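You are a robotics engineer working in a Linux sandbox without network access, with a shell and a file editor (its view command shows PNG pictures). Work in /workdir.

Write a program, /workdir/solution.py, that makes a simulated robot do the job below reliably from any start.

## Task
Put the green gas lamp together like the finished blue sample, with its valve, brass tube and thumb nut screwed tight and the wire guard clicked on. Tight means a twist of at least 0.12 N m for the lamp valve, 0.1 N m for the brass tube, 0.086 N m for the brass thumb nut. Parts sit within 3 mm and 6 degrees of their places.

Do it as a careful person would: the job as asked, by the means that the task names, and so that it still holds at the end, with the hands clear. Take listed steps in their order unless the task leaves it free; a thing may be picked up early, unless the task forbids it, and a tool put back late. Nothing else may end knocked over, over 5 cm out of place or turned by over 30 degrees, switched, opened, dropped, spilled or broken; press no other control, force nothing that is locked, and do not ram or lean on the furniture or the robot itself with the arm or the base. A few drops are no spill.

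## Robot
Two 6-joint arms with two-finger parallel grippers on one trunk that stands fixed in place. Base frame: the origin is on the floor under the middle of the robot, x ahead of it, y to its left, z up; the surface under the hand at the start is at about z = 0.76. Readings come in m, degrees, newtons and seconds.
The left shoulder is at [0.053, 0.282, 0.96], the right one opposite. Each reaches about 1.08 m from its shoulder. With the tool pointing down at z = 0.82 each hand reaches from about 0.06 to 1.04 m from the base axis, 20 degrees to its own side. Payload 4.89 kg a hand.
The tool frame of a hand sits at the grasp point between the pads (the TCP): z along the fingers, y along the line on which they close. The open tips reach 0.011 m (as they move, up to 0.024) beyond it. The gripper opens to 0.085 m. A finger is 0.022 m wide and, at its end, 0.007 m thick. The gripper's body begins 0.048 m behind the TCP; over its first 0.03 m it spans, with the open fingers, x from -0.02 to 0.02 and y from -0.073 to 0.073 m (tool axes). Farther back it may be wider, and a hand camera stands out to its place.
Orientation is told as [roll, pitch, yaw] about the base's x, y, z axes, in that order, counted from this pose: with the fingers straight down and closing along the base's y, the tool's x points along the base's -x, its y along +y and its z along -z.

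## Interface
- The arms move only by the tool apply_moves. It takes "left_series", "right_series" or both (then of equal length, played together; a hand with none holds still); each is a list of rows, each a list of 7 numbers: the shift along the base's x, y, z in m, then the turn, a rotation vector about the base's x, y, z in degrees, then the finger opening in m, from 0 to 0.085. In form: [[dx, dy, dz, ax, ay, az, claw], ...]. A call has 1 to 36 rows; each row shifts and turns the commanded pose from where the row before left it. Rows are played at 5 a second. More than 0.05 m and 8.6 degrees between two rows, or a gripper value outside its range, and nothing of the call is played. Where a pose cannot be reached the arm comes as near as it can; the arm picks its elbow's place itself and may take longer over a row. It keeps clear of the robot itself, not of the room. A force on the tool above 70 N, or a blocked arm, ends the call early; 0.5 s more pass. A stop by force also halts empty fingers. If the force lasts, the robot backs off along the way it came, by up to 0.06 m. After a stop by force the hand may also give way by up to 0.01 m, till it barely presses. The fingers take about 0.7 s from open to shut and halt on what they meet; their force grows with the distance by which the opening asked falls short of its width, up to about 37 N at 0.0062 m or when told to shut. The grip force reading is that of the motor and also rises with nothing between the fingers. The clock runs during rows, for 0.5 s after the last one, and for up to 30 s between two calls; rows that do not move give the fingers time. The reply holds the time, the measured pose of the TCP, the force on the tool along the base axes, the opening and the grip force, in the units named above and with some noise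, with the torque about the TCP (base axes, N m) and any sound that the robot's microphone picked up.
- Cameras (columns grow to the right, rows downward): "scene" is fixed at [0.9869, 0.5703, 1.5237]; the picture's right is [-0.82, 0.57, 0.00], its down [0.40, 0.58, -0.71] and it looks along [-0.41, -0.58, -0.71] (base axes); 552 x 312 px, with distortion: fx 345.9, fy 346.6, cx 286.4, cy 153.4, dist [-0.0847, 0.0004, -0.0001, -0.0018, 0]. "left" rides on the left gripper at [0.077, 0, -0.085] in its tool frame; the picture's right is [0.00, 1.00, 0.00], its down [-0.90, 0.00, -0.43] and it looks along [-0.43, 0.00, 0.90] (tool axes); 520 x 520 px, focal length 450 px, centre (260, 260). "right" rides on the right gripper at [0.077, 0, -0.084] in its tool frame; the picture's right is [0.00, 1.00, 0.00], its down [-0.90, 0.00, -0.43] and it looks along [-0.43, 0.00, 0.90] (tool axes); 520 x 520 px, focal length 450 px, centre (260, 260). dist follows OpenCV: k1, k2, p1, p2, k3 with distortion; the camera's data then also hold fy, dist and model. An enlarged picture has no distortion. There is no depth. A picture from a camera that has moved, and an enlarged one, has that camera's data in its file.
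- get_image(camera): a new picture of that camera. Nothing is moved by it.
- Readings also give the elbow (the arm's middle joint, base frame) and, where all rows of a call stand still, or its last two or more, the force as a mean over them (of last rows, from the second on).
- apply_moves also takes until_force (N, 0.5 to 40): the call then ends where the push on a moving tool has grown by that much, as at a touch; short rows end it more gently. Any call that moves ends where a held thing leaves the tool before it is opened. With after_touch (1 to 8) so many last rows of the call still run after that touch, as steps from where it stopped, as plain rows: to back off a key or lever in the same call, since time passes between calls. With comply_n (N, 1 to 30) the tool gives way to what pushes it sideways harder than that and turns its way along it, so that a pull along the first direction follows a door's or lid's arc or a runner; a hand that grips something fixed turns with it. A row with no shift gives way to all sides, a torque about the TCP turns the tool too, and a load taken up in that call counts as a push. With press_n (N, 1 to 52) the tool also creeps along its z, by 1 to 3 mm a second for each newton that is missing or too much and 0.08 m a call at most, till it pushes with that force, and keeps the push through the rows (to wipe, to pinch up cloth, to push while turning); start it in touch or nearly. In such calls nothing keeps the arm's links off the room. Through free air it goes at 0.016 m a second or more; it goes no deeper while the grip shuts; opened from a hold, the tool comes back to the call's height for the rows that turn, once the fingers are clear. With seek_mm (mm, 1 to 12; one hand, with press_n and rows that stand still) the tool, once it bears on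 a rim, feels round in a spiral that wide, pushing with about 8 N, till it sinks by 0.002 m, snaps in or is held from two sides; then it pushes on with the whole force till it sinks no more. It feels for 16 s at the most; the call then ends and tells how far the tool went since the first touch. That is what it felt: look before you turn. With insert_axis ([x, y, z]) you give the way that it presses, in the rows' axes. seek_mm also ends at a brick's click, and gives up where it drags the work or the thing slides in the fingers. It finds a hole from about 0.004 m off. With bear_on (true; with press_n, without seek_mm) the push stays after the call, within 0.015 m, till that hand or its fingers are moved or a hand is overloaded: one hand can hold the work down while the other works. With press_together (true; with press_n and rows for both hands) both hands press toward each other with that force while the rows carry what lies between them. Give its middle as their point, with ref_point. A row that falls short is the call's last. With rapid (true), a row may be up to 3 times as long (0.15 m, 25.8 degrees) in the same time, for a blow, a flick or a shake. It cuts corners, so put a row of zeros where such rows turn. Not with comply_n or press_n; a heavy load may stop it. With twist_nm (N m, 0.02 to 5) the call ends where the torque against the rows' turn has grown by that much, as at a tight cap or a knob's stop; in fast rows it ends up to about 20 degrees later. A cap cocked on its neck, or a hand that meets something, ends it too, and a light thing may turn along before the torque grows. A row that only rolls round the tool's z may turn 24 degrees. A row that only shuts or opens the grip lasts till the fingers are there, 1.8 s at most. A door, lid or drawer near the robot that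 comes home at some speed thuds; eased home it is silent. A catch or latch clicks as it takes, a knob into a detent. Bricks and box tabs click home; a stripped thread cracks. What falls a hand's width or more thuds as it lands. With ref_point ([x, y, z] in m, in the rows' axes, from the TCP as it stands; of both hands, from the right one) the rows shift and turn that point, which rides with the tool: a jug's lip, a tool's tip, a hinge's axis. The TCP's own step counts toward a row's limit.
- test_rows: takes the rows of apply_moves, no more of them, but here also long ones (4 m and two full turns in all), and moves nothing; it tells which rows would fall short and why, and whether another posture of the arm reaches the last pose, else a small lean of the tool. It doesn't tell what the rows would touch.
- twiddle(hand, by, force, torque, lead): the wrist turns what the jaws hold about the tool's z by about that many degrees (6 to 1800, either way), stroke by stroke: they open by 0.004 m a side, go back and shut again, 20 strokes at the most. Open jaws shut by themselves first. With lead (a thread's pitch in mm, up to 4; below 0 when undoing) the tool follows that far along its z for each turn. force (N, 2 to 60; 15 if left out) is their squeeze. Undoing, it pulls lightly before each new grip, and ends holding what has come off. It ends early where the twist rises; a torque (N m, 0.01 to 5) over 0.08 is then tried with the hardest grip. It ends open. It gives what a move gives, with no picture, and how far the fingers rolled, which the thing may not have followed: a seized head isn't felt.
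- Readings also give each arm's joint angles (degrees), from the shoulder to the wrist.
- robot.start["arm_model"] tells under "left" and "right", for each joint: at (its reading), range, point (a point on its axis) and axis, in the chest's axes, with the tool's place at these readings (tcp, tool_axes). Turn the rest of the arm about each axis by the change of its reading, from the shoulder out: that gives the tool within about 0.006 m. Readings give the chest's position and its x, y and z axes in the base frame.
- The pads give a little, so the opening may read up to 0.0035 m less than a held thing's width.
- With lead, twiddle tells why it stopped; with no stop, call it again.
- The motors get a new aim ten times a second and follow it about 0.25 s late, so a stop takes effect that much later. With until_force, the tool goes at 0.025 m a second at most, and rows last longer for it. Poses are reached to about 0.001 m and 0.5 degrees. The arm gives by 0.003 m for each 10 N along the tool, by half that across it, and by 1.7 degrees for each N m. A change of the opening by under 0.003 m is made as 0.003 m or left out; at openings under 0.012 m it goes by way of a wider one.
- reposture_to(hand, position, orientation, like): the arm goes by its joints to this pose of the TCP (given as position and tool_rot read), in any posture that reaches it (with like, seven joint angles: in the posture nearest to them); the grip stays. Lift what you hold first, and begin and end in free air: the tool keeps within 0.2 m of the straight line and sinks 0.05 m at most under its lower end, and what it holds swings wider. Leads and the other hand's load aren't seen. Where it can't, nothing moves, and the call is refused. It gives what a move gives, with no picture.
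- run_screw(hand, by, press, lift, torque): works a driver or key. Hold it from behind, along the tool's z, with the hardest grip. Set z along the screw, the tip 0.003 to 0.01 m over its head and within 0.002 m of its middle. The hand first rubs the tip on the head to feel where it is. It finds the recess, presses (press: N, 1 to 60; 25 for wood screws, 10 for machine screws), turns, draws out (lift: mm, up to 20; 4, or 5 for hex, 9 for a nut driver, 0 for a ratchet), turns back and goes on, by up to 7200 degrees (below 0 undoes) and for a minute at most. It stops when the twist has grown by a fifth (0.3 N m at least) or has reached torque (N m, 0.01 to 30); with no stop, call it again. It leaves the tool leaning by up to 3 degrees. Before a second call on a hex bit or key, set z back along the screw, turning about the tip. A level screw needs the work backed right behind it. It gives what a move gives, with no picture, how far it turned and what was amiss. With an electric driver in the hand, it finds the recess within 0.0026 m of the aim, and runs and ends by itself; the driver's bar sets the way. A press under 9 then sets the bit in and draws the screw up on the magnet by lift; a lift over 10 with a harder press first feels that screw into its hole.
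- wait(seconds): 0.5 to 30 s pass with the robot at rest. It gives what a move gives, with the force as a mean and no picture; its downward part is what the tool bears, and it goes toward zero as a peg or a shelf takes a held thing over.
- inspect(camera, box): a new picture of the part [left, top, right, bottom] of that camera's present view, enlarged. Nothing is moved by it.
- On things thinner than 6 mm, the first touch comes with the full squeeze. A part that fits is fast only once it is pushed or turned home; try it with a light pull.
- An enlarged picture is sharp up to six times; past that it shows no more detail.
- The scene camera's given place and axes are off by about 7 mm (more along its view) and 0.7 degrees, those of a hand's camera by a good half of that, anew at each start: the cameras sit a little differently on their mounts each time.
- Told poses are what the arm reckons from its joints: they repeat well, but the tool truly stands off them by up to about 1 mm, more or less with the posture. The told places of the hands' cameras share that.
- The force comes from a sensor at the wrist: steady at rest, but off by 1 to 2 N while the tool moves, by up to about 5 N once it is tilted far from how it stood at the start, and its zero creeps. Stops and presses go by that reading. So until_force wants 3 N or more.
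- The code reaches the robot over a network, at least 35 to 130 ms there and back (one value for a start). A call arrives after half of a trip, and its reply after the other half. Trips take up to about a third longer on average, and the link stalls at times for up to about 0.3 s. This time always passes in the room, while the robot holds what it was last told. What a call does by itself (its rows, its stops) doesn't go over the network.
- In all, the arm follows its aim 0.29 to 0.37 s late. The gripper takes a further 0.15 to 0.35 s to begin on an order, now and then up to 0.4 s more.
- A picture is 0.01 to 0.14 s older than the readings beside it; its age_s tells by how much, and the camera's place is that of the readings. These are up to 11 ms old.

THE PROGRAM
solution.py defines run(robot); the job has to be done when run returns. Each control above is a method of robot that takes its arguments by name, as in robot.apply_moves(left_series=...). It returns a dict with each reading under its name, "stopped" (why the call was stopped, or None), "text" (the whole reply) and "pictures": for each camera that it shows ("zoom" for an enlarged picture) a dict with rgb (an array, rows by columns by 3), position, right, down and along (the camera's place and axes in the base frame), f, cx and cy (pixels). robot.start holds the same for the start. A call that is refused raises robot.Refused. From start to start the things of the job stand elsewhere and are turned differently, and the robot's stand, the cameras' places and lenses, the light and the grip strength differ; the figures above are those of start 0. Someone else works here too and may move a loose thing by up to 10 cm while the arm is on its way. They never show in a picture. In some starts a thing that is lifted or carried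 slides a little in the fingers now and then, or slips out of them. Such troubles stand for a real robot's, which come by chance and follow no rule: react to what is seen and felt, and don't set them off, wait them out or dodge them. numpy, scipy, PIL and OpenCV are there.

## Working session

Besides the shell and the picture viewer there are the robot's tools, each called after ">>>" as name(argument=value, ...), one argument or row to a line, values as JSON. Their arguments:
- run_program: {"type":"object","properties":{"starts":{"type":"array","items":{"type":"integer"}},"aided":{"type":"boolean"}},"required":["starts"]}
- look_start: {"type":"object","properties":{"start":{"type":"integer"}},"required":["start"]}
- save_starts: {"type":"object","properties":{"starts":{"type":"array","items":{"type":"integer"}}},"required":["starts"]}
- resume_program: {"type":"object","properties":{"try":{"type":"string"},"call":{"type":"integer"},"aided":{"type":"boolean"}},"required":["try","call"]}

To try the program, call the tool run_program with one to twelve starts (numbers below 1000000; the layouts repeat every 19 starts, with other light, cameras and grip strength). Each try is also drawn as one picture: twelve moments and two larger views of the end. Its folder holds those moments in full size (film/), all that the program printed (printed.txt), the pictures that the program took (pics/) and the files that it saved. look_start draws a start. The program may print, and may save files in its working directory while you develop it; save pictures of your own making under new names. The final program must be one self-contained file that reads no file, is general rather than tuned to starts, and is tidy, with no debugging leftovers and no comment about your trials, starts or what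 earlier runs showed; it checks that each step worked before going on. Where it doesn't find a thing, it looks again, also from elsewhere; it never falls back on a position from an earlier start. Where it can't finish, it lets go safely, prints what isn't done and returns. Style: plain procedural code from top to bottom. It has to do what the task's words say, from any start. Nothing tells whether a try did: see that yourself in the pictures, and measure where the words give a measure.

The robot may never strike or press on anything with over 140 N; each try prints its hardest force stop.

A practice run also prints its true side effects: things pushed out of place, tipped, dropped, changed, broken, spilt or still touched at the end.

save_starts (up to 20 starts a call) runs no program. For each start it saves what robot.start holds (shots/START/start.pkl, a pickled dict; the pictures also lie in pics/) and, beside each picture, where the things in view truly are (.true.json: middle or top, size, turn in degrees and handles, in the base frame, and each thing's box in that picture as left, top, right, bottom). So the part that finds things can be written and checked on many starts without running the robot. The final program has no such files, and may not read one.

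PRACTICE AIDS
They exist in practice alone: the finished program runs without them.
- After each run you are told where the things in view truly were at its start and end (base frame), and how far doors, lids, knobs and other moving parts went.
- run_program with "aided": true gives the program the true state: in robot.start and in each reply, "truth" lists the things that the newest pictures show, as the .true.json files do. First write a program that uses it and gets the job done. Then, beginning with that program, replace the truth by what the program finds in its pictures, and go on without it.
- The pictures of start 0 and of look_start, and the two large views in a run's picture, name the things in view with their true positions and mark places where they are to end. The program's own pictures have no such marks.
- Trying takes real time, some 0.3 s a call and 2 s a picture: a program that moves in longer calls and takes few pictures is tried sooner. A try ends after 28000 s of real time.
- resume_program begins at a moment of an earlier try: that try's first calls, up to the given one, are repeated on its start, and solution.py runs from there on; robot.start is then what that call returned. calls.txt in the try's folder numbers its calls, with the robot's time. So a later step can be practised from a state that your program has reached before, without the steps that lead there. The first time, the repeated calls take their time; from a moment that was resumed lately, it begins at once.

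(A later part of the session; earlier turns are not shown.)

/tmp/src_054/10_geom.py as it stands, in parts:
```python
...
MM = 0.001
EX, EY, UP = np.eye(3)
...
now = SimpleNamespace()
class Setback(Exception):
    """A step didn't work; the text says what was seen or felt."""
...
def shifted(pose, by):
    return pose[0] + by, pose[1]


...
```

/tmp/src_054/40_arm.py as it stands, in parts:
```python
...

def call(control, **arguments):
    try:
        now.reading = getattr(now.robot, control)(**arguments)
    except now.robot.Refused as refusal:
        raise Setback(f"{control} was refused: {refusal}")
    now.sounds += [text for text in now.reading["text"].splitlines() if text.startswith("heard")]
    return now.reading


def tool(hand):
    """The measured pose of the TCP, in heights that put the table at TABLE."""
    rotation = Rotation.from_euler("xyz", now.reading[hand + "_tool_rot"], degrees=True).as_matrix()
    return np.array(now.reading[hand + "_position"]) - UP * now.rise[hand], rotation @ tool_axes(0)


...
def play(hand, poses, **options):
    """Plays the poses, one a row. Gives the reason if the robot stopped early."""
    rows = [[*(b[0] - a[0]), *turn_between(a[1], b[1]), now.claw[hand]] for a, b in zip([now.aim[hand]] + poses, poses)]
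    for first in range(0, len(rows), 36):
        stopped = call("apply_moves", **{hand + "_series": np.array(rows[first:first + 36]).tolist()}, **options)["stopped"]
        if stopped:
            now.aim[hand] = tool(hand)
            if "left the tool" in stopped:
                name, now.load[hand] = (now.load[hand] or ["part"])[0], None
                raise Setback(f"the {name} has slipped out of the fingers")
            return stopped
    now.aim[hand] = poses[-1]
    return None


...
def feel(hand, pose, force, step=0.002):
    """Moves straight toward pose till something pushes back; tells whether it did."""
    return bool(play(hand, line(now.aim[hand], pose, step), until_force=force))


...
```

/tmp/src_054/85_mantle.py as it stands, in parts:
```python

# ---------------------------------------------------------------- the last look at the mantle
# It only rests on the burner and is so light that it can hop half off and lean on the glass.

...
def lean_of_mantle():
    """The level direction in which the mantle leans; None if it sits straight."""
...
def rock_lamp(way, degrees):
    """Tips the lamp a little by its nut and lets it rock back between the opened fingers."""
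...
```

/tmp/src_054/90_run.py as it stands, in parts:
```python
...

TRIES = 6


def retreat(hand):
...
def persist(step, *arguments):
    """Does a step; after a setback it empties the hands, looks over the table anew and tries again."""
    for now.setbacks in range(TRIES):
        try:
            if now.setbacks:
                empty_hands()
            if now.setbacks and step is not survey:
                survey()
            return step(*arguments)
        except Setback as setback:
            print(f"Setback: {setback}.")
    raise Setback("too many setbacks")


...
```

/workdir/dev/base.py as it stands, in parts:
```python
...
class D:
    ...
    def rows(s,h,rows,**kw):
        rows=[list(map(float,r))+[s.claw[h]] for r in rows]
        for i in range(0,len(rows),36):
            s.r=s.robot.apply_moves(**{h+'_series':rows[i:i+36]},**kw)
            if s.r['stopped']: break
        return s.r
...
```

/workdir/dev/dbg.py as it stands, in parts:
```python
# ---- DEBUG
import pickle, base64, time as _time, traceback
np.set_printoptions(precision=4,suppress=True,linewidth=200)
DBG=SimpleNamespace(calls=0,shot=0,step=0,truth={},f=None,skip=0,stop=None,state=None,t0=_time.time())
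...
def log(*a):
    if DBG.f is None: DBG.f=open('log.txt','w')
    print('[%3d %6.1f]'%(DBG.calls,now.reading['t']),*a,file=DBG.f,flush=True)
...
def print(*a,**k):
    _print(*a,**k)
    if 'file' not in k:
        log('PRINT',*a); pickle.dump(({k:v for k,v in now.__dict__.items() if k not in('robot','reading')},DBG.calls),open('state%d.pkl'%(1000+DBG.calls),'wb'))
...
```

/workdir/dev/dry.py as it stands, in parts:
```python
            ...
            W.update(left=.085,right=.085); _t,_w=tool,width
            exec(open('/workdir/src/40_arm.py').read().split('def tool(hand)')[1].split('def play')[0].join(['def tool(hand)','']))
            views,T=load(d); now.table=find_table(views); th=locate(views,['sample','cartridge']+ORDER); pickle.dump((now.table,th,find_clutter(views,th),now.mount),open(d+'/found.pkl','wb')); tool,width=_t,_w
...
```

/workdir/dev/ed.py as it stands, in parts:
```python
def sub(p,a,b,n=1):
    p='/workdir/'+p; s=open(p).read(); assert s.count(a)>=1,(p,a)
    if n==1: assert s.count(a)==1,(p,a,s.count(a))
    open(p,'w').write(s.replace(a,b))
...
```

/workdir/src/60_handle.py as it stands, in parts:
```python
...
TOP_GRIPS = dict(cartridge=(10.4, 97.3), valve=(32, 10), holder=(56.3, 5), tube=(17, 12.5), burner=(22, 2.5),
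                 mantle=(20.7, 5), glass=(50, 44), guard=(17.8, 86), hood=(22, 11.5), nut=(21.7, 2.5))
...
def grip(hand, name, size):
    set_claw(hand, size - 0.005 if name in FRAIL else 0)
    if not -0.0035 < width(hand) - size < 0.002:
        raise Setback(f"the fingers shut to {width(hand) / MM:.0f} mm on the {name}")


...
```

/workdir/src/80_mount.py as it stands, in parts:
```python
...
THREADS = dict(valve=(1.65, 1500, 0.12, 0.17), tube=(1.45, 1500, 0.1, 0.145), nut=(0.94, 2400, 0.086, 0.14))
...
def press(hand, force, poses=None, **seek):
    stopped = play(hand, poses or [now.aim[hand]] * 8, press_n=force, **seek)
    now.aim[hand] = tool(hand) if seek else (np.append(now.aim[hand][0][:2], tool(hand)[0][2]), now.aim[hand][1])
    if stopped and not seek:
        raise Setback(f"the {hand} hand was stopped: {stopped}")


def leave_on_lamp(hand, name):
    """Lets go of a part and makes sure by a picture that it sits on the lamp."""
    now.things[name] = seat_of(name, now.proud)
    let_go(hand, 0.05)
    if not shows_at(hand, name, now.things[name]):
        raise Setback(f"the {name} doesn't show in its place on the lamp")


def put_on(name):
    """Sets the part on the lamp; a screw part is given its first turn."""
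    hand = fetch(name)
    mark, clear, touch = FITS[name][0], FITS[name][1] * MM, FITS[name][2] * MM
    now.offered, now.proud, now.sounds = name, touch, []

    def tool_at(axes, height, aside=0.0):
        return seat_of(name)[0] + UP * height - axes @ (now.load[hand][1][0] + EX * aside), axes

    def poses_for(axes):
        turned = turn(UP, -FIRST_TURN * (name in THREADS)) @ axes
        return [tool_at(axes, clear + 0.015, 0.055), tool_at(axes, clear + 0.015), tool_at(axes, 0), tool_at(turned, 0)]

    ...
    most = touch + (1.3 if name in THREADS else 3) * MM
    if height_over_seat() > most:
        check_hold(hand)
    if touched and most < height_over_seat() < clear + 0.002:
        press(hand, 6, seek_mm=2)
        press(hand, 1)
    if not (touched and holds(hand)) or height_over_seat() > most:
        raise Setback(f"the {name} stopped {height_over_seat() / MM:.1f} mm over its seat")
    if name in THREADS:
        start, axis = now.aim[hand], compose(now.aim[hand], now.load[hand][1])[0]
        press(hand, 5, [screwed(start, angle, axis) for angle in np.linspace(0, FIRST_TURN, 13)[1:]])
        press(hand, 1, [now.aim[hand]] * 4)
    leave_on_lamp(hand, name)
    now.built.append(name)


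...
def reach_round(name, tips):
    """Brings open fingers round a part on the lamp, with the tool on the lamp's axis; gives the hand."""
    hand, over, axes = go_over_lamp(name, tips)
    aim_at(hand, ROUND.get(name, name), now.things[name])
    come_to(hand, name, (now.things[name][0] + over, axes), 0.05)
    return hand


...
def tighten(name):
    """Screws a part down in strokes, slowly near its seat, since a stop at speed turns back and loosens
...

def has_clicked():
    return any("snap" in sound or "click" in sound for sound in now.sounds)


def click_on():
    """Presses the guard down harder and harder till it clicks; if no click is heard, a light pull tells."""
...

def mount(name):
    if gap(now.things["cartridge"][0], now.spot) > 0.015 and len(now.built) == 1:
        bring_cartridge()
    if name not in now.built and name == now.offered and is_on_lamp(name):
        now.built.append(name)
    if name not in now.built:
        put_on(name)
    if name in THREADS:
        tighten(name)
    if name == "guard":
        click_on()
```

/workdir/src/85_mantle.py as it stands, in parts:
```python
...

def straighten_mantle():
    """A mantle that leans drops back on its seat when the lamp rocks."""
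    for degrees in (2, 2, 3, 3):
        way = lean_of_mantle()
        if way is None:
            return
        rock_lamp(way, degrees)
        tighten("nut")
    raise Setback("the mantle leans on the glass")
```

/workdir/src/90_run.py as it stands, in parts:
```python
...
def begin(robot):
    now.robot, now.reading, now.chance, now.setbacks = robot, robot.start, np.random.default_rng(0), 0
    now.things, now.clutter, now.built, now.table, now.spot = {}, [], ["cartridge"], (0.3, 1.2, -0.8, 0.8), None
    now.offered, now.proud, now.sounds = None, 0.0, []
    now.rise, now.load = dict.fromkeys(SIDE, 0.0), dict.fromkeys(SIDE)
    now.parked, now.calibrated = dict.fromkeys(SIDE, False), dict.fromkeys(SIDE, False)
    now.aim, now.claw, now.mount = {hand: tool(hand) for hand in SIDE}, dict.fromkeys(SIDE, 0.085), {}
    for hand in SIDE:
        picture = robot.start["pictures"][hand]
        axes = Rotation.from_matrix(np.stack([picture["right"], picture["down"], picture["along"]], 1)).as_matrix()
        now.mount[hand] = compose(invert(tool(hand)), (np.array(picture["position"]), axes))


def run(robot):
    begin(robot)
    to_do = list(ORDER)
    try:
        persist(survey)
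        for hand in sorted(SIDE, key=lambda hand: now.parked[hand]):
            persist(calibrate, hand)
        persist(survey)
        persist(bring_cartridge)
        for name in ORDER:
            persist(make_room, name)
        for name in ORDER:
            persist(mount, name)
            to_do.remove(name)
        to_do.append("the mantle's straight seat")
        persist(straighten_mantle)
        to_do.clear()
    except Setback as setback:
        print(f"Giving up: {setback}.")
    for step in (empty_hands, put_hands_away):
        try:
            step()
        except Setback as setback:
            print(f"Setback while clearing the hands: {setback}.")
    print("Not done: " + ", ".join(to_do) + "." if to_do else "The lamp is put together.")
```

```bash
cd /workdir && cat src/50_camera.py; cat src/70_survey.py
```

```text
# ---------------------------------------------------------------- taking pictures

def middle_of(name, pose):
    return pose[0] + pose[1][:, 2] * MIDDLE[name]


def blot(view, mask, points):
    """Fills in the part of the picture that the points span."""
    points = points[(points - view["at"]) @ view["axes"][:, 2] > 0.01]
    if len(points) > 2:
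        cv2.fillConvexPoly(mask, cv2.convexHull(np.clip(project(view, points), -2e4, 2e4).astype(np.int32)), 1)


def hull_of(shape, pose, grown=0.0):
    """For each of a shape's solids, points round it."""
    ring = np.array([heading(a) for a in range(0, 360, 20)])
    return [(np.vstack([ring * (r + grown) + UP * (s + way * grown) for r, s in body["profile"] for way in (-1, 1)])
             @ body["axes"].T + body["origin"]) @ pose[1].T + pose[0] for body in shape]


def camera_of(hand, pose):
    """A hand's camera with its tool at pose."""
    at, axes = compose(pose, now.mount[hand])
    return dict(at=at, axes=axes, f=450, centre=259.5)


def view_from(hand, picture):
    view = dict(camera_of(hand, tool(hand)), f=picture["f"], centre=np.array([picture["cx"], picture["cy"]]) - 0.5,
                rgb=picture["rgb"], image=np.log(picture["rgb"].astype(np.float32) + 30), hand=hand, tool=tool(hand),
                opening=width(hand), fingers=np.zeros((520, 520), np.float32), screened=np.zeros((520, 520), np.float32))
    half, tip, grown = width(hand) / MM / 2, tip_length(width(hand)) / MM, 0.6 if now.calibrated[hand] else 5
    for side in (-1, 1):
        for x, ys, zs in ((11, (half, half + 7.5), (tip - 38, tip)), (11, (half, half + 14), (tip - 38, tip - 5)),
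                          (19, (half - 2, half + 36), (tip - 62, tip - 33))):
            box = np.array([(a * (x + grown), side * (y + b * grown), z + c * grown)
                            for a in (-1, 1) for y, b in zip(ys, (-1, 1)) for z, c in zip(zs, (-1, 1))]) * MM
            blot(view, view["fingers"], box @ view["tool"][1].T + view["tool"][0])
    return view


def wide_view(hand):
    return view_from(hand, now.robot.get_image(camera=hand)["pictures"][hand])


def close_view(hand, name, pose, spare=0.006):
    """An enlarged picture of a part where it is thought to be."""
    points = np.vstack(hull_of(SHAPES[name], pose, spare))
    pixels = np.clip(project(camera_of(hand, tool(hand)), points), 0, 520)
    size = int(np.clip(np.ptp(pixels, axis=0).max(), 88, 500))
    corner = np.clip((pixels.min(0) + pixels.max(0) - size) / 2, 0, 520 - size).astype(int)
    box = [*corner.tolist(), *(corner + size).tolist()]
    view = view_from(hand, now.robot.inspect(camera=hand, box=box)["pictures"]["zoom"])
    distance = gap(view["at"], middle_of(name, pose))
    in_front = {other: at for other, at in now.things.items()
                if pose[0][2] < TABLE + 0.04 and gap(at[0], pose[0]) > 0.02 and gap(view["at"], middle_of(other, at)) < distance}
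    if now.load[hand]:
        in_front[now.load[hand][0]] = compose(view["tool"], now.load[hand][1])
    for other, at in in_front.items():
        for points in hull_of(SHAPES[other], at, 2 * MM) if other != name else []:
            blot(view, view["screened"], points)
    return view


# ---------------------------------------------------------------- the survey and the cameras' calibration

def survey():
    """Looks over the table from above with both hands, and from more places while something is missing."""
    wanted = ["sample", "cartridge"] + [name for name in ORDER if name not in now.built]
    views = []
    for attempt in range(3):
        for hand in sorted(SIDE, key=lambda hand: now.parked[hand]):
            for x, y in ((0.66, 0.11), (0.66, 0.33)):
                dx, dy, yaw = now.chance.uniform(-1, 1, 3) * [0.05, 0.08, 25] * (attempt + now.setbacks > 1 or attempt > 0)
                travel(hand, (np.array([x + dx, SIDE[hand] * y + dy, 1.15]), tool_axes(yaw, 6)), 0.085)
                views.append(wide_view(hand))
                views[-1]["hues"] = hues_of(views[-1])
        now.table = find_table(views)
        things = locate(views, wanted)
        if all(name in things for name in wanted[1:]):
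            break
    now.things, now.clutter = things, find_clutter(views, things)
    pose_of("cartridge")


def pose_of(name):
    if name not in now.things:
        raise Setback(f"the {name} isn't found")
    return now.things[name]


def touch_table(hand):
    """Finds the table's height in this arm's own reckoning."""
    grid, around = cells(0.02).reshape(-1, 3), posts()
    grid = grid[[inset(at) > 0.04 for at in grid]]
    merits = np.minimum(distances(grid, around), 0.06) - 0.1 * np.hypot(grid[:, 0] - 0.72, grid[:, 1] - 0.1 * SIDE[hand])
    poses = ((at + UP * tip_length(0.02), tool_axes(yaw)) for at in grid[np.argsort(-merits)] for yaw in (0, 45, -45))
    pose = next((pose for pose in poses if all(clearance(hand, backed(pose, by), 0.02, around) > 0.02 for by in (0, 0.04))), None)
    if pose is None:
        raise Setback("no free place on the table")
    travel(hand, backed(pose, 0.04), 0.02)
    if not feel(hand, backed(pose, -0.02), 3.5, 0.002):
        raise Setback("the fingers didn't touch the table")
    if tool(hand)[0][2] - pose[0][2] > 0.008:
        raise Setback("the fingers met something on their way to the table")
    move(hand, backed(now.aim[hand], 0.004))
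    feel(hand, backed(now.aim[hand], -0.008), 3.5, 0.0005)
    now.rise[hand] += tool(hand)[0][2] - pose[0][2]
    now.aim[hand] = tool(hand)
    move(hand, backed(pose, 0.05))


# From where a hand looks at a part to calibrate its camera: offset (m) and yaw.
LOOKS = [(0, 0, 0.19, 0), (0, 0, 0.07, 0), (0, 0, 0.07, 80), (0, 0, 0.19, 80), (0, 0.06, 0.13, 0), (-0.045, 0, 0.11, 0),
         (0.06, 0, 0.11, 0), (0, -0.06, 0.13, 0), (0, 0, 0.19, -80), (0, 0, 0.07, -80)]


def looks_at(hand, name):
    at, around = middle_of(name, now.things[name]), posts(name)
    poses = [(now.things[name][0] + offset, tool_axes(yaw)) for *offset, yaw in LOOKS]
    return [pose for pose in poses if clearance(hand, pose, 0.085, around) > 0.018 and sight(hand, pose, at, around) > 0.012]


def sighting(view, name, pose, radius):
    """The part's middle in the camera's own axes, with its distance taken from its size; None if it doesn't match."""
    ray = unit(middle_of(name, pose) - view["at"])
    start, _ = slides(view, name, [shifted(pose, ray * depth) for depth in np.linspace(-0.6, 0.6, 7) * radius], radius, ray)[0]
    found, match = refine([view], name, start, (3, 3, 6, 0, 0, 0), view["axes"], (1.5, 1.5, 1, 1, 0.6, 0.4, 0.3, 0.3))
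    return (middle_of(name, found) - view["at"]) @ view["axes"] if match > 0.5 else None


def calibrate(hand):
    """Finds how the camera sits on the hand, from pictures of one standing part from many sides."""
    standing = [name for name in ("holder", "hood", "burner", "nut") if name in now.things and tilt_of(now.things[name]) < 20]
    if not standing:
        raise Setback("no part stands where the cameras can be calibrated on it")
    touch_table(hand)
    name = max(standing, key=lambda name: len(looks_at(hand, name)) + now.chance.uniform(0, 3 * now.setbacks))
    first, height, sights = now.mount[hand], middle_of(name, now.things[name])[2], []

    def mount_for(guess):
        return compose(first, (guess[:3], Rotation.from_rotvec(guess[3:6]).as_matrix()))

    def errors(guess):
        found = [guess[:3] / 0.04, guess[3:6] / 0.07]
        for at, seen in sights:
            eye, axes = compose(at, mount_for(guess))
            local = (np.append(guess[6:], height) - eye) @ axes
            found.append(np.append(local[:2] - seen[:2] * local[2] / seen[2], 0.04 * (local[2] - seen[2])) / MM)
        return np.concatenate(found)

    guess = np.r_[np.zeros(6), now.things[name][0][:2]]
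    for pose in looks_at(hand, name):
        travel(hand, pose, 0.085)
        radius = 0.016 if len(sights) < 4 else 0.008
        view = close_view(hand, name, now.things[name], radius)
        seen = sighting(view, name, now.things[name], radius)
        if seen is not None:
            sights.append((view["tool"], seen))
            guess = least_squares(errors, guess, x_scale=MM, loss="soft_l1", f_scale=0.3).x
            now.mount[hand], now.things[name] = mount_for(guess), (np.append(guess[6:], TABLE), np.eye(3))
    if len(sights) < 6 or np.abs(errors(guess)[6:]).mean() > 0.3:
        now.mount[hand] = first
        raise Setback(f"the {hand} camera's pictures of the {name} don't agree")
    now.calibrated[hand] = True
```

```bash
cd /workdir && cp -r src /tmp/src_056 && PYTHONPATH=dev python3 - <<'E'
from ed import *
p='src/40_arm.py'
s=open(p).read(); a=s.index('def call('); b=s.index('def tool(hand)')
open(p,'w').write(s[:a]+'''def call(control, **arguments):
    """Uses a control of the robot, and listens for the guard's catch, which takes with a snap and lets go with a pop."""
    try:
        reply = getattr(now.robot, control)(**arguments)
    except now.robot.Refused as refusal:
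        raise Setback(f"{control} was refused: {refusal}")
    for text in reply["text"].splitlines():
        if text.startswith("heard") and any(sound in text for sound in ("snap", "click", "pop")):
            now.clicked = "pop" not in text
    return reply


'''+s[b:])
sub(p,'''        stopped = call("apply_moves", **{hand + "_series": np.array(rows[first:first + 36]).tolist()}, **options)["stopped"]
''','''        now.reading = call("apply_moves", **{hand + "_series": np.array(rows[first:first + 36]).tolist()}, **options)
        stopped = now.reading["stopped"]
''')
p='src/50_camera.py'
sub(p,'now.robot.get_image(camera=hand)','call("get_image", camera=hand)')
sub(p,'now.robot.inspect(camera=hand, box=box)','call("inspect", camera=hand, box=box)')
p='src/80_mount.py'
sub(p,'now.offered, now.proud, now.sounds = name, touch, []','now.offered, now.proud, now.clicked = name, touch, now.clicked and name != "guard"')
s=open(p).read(); a=s.index('def has_clicked'); b=s.index('def mount(')
open(p,'w').write(s[:a]+'''def click_on(name):
    """Presses the guard down by the lamp's topmost part, harder and harder till it clicks; if no click
    is heard, a light pull tells."""
    hand = reach_round(name, TOP_GRIPS[name][1] * MM)
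    grip(hand, name, TOP_GRIPS[name][0] * MM)
    for force in (12, 22, 32, 42, 52):
        if not now.clicked:
            press(hand, force)
    press(hand, 1)
    now.clicked = now.clicked or feel(hand, shifted(now.aim[hand], UP * 0.006), 3, 0.0004)
    press(hand, 1, [now.aim[hand]] * 4)
    if not now.clicked:
        raise Setback("the guard didn't click")
    if name == "guard":
        now.proud = 0.0
    leave_on_lamp(hand, name)


'''+s[b:])
sub(p,'''    if name in THREADS:
        tighten(name)
    if name == "guard":
        click_on()
''','''    if "guard" in now.built and not now.clicked:
        click_on(name)
    if name in THREADS:
        tighten(name)
''')
p='src/85_mantle.py'
s=open(p).read(); a=s.index('def straighten_mantle')
open(p,'w').write(s[:a]+'''def look_lamp_over():
    """Presses the guard home again if it has popped. A mantle that leans drops back on its seat when the lamp rocks."""
    for degrees in (2, 2, 3, 3):
        if not now.clicked:
            mount("nut")
        way = lean_of_mantle()
        if way is None and now.clicked:
            return
        if way is not None:
            rock_lamp(way, degrees)
            mount("nut")
    raise Setback("the mantle leans on the glass" if now.clicked else "the guard doesn't stay clicked on")
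''')
p='src/90_run.py'
sub(p,'now.offered, now.proud, now.sounds = None, 0.0, []','now.offered, now.proud, now.clicked = None, 0.0, False')
sub(p,'''        to_do.append("the mantle's straight seat")
        persist(straighten_mantle)''','''        to_do.append("the last check of mantle and guard")
        persist(look_lamp_over)''')
E
cat src/10_geom.py; cat src/20_models.py
```

```text
from itertools import product
from types import SimpleNamespace

import cv2
import numpy as np
from scipy.optimize import least_squares
from scipy.spatial.transform import Rotation

MM = 0.001
EX, EY, UP = np.eye(3)
TABLE = 0.76
SIDE = {"left": 1, "right": -1}
ORDER = ["valve", "holder", "tube", "burner", "mantle", "glass", "guard", "hood", "nut"]

# What the program knows at the moment; run() fills it.
now = SimpleNamespace()


class Setback(Exception):
    """A step didn't work; the text says what was seen or felt."""


def best_first(entries):
    """Sorts tuples that begin with a score."""
    return sorted(entries, key=lambda entry: -entry[0])


def unit(v):
    return np.asarray(v, float) / np.linalg.norm(v)


def cross(a, b):
    return np.array([a[1] * b[2] - a[2] * b[1], a[2] * b[0] - a[0] * b[2], a[0] * b[1] - a[1] * b[0]])


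def turn(axis, degrees):
    return cv2.Rodrigues(unit(axis) * np.radians(degrees))[0]


def turn_between(axes_from, axes_to):
    """Rotation vector in degrees."""
    return Rotation.from_matrix(axes_to @ axes_from.T).as_rotvec(degrees=True)


def heading(degrees):
    return np.array([np.cos(np.radians(degrees)), np.sin(np.radians(degrees)), 0.0])


def tilt_of(pose):
    """Degrees by which a part's own axis is off the vertical."""
    return np.degrees(np.arccos(np.clip(pose[1][2, 2], -1, 1)))


def is_lying(pose):
    return 20 < tilt_of(pose) < 160


def is_upset(pose):
    return tilt_of(pose) >= 160


def gap(a, b):
    """Level distance between two points."""
    return np.hypot(a[0] - b[0], a[1] - b[1])


def compose(outer, inner):
    return outer[0] + outer[1] @ inner[0], outer[1] @ inner[1]


def invert(pose):
    return -pose[1].T @ pose[0], pose[1].T


def shifted(pose, by):
    return pose[0] + by, pose[1]


def tool_axes(yaw, lean=0.0):
    """Fingers down, turned by yaw, and leaning so that the hand's camera comes lower."""
    return turn(UP, yaw) @ turn(EY, -lean) @ np.diag([-1.0, 1.0, -1.0])


# ---------------------------------------------------------------- the parts' shapes
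# A part is a list of turned solids. A profile lists (radius, height) in mm. A part's own frame
# has its origin in the middle of its foot and z along its axis; a pose is (origin, axes).
# Paints are (red over green, blue over green, lightness), as logarithms relative to the table's wood.
GREEN, BLUE, BRASS, RED = (-1.3, 0.05, -0.3), (-1.3, 1.23, -0.2), (-0.25, -0.5, 0.1), (0.8, 0.55, -0.4)
STEEL, WHITE, BLACK, CLAY = (-0.42, 0.46, 0.25), (-0.47, 0.5, 0.6), (-0.38, 0.5, -1.2), (-0.1, 0.36, -0.9)
CLEAR, RIM = (-0.12, 0.15, 0.0), (-0.3, 0.34, 0.2)


def solid(paint, profile, origin=(0, 0, 0), axes=np.eye(3), rims=True):
    profile = np.array(profile, float)
    raster = np.zeros((int(profile[:, 1].max() * 10) + 5, int(profile[:, 0].max() * 10) + 5), np.uint8)
    cv2.fillPoly(raster, [np.round(profile * 10 + [0, 1]).astype(np.int32)], 1)
    raster = cv2.erode(raster, np.ones((3, 3), np.uint8))
    return dict(paint=paint, profile=profile * MM, origin=np.array(origin) * MM, axes=axes, rims=rims, raster=raster)


def rod(paint, radius, start, direction, length):
    across = unit(np.cross(direction, [0.3, 0.9, 0.2]))
    axes = np.stack([across, np.cross(direction, across), direction], 1)
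    return solid(paint, [(0, 0), (radius, 0), (radius, length), (0, length)], start, axes, rims=False)


FEET = (0, 120, 240)
SHAPES = {
    "cartridge": [solid(GREEN, [(0, 20), (53.5, 20), (53.5, 62), (52, 68), (38, 86), (16, 93), (0, 93)], rims=False),
                  rod(BLACK, 57, (0, 0, 0), UP, 20),
                  *[rod(BLACK, 9, heading(a) * 55 + 8 * UP, heading(a), 35) for a in FEET],
                  solid(GREEN, [(0, 93), (16, 93), (16, 96), (0, 96)]),
                  solid(BRASS, [(0, 96), (5.2, 96), (5.2, 102), (4.25, 103), (0, 103)])],
    "valve": [solid(BLACK, [(0, 8), (5.85, 8), (5.85, 0), (15.95, 0), (15.95, 32), (13.7, 34), (0, 34)]),
              solid(BRASS, [(0, 34), (3.9, 34), (3.9, 41), (3, 43), (0, 43)]),
              solid(RED, [(0, 15), (2.5, 15), (2.5, 20), (7.95, 20), (7.95, 28), (6.9, 29), (0, 29)],
                    (0, 0, 17.7), turn(EY, 90))],
    "holder": [solid(STEEL, [(4.65, 0), (32.45, 0), (32.45, 3), (28.15, 3), (28.15, 15), (26.9, 15), (25.65, 13.8),
                             (25.65, 3), (4.65, 3), (4.65, 0)])],
    "tube": [solid(BRASS, [(0, 7), (4.6, 7), (4.6, 0), (8.5, 0), (8.5, 25), (7.6, 26), (4, 26), (4, 34), (3.2, 35), (0, 35)])],
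    "burner": [solid(CLAY, [(0, 9), (4.6, 9), (4.6, 0), (11, 0), (11, 10.5), (5, 10.5), (5, 20), (4, 21), (0, 21)])],
    "mantle": [solid(WHITE, [(0, 11), (5.6, 11), (5.6, 0), (9.5, 0), (9.5, 12), (10.35, 23.5), (5.3, 33), (0, 33)])],
    "glass": [solid(CLEAR, [(22.1, 0), (24.95, 0), (24.95, 78), (22.1, 78), (22.1, 0)])],
    "guard": [solid(STEEL, [(28.8, 0), (32, 0), (32, 9.1), (28.8, 9.1), (28.8, 0)]),
              solid(STEEL, [(0, 80.4), (8.9, 80.4), (8.9, 94), (2.9, 94), (2.9, 113), (2.2, 114), (0, 114)]),
              *[rod(STEEL, 1.4, heading(a) * 30.4 + 9 * UP, UP, 74) for a in (45, 135, 225, 315)],
              *[rod(STEEL, 1.4, heading(a) * 8 + 83 * UP, heading(a), 22.4) for a in (45, 135, 225, 315)]],
    "hood": [solid(GREEN, [(3.6, 6), (9.5, 6), (9.5, 0), (37.95, 0), (37.95, 2.5), (11, 9.9), (11, 21), (3.6, 21), (3.6, 6)])],
    "nut": [solid(BRASS, [(0, 6), (3.6, 6), (3.6, 0), (10.9, 0), (10.8, 11.1), (8.8, 13), (0, 13)])],
}
# Heights of the parts' feet over the table in the finished lamp.
SEAT = dict(cartridge=0, valve=0.096, holder=0.13, tube=0.133, burner=0.159, mantle=0.1695, glass=0.133, guard=0.133,
            hood=0.2207, nut=0.2417)
# The height on each part that its position is best seen at.
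MIDDLE = dict(cartridge=0.098, sample=0.098, valve=0.02, holder=0.008, tube=0.016, burner=0.01, mantle=0.017, glass=0.05,
              guard=0.055, hood=0.01, nut=0.008, nipple=0.098, neck=0.036, boss=0.1, stud=0.004)


def stacked(names, base="cartridge"):
    """The solids of these parts where they sit in the lamp, in the frame of base."""
    return [dict(body, origin=body["origin"] + UP * (SEAT[name] - SEAT[base])) for name in names for body in SHAPES[name]]


SHAPES["sample"] = [dict(body, paint=BLUE if body["paint"] == GREEN else body["paint"]) for body in stacked(SEAT)]
# Round pieces of the lamp to aim at.
MARKS = dict(nipple=SHAPES["cartridge"][-2:], neck=SHAPES["valve"][:2], boss=SHAPES["guard"][1:2],
             stud=[solid(STEEL, [(2.95, 0), (2.95, 4), (0, 4)])])
OWNER = dict(nipple="cartridge", neck="valve", boss="guard", stud="guard")
SHAPES.update(MARKS)
SEAT.update(nipple=0, neck=SEAT["valve"], boss=SEAT["guard"], stud=0.242)
```

```bash
cd /workdir && PYTHONPATH=dev python3 - <<'E'
from ed import *
p='src/85_mantle.py'
s=open(p).read(); a=s.index('def look_lamp_over')
open(p,'w').write(s[:a]+'''def look_lamp_over():
    """Presses the guard home again if it has popped. A mantle that leans drops back on its seat when the lamp rocks."""
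    for degrees in (2, 2, 3, 3, 3):
        way = lean_of_mantle()
        if way is None and now.clicked:
            return
        if way is not None:
            rock_lamp(way, degrees)
        mount("nut")
    raise Setback("the mantle leans on the glass" if now.clicked else "the guard doesn't stay clicked on")
''')
sub(p,"# ---------------------------------------------------------------- the last look at the mantle\n# It only rests","# ---------------------------------------------------------------- the last look at the lamp\n# The mantle only rests")
p='src/90_run.py'
sub(p,'''TRIES = 6
''','''TRIES = 6
TROUBLES = (Setback, LookupError, ValueError, cv2.error)  # the last three come of pictures that no fit can be made of
''')
sub(p,'''        except Setback as setback:
            print(f"Setback: {setback}.")''','''        except TROUBLES as setback:
            print(f"Setback: {setback}.")''')
sub(p,'''        except Setback as setback:
            print(f"Setback while clearing''','''        except TROUBLES as setback:
            print(f"Setback while clearing''')
E
cat > exp/reclick.py <<'E'

_put_on2 = put_on
def put_on(name):
    _put_on2(name)
    if name=='nut' and DBG.calls%3==0: log('EXP unclick early'); now.clicked=False; DBG.exp=1
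_llo = look_lamp_over
def look_lamp_over():
    if not getattr(DBG,'exp',0) and DBG.calls%2: log('EXP unclick late'); now.clicked=False
    DBG.exp=1
    _llo()
E
grep -n "straighten\|sounds\|has_clicked" src/*.py dev/dbg.py dev/*.py | head; sed -i "s/if 'file' not in k:/if 'file' not in k:\n        if sys.exc_info()[0] not in (None,Setback): log(traceback.format_exc())/; s/^import pickle, base64, time as _time, traceback/import sys, pickle, base64, time as _time, traceback/" dev/dbg.py; python3 dev/build.py plain; python3 dev/build.py dbg extra=exp/reclick.py
```

```text
dev/dry.py:44:    now.chance=np.random.default_rng(0); now.setbacks=0; now.built=['cartridge']; now.load=dict.fromkeys(SIDE); now.parked=dict.fromkeys(SIDE,True); now.claw=dict.fromkeys(SIDE,.085); now.rows=0; now.offered=None; now.sounds=[]; now.proud=0
1915 lines
unused {'BLUE'}
2051 lines
```

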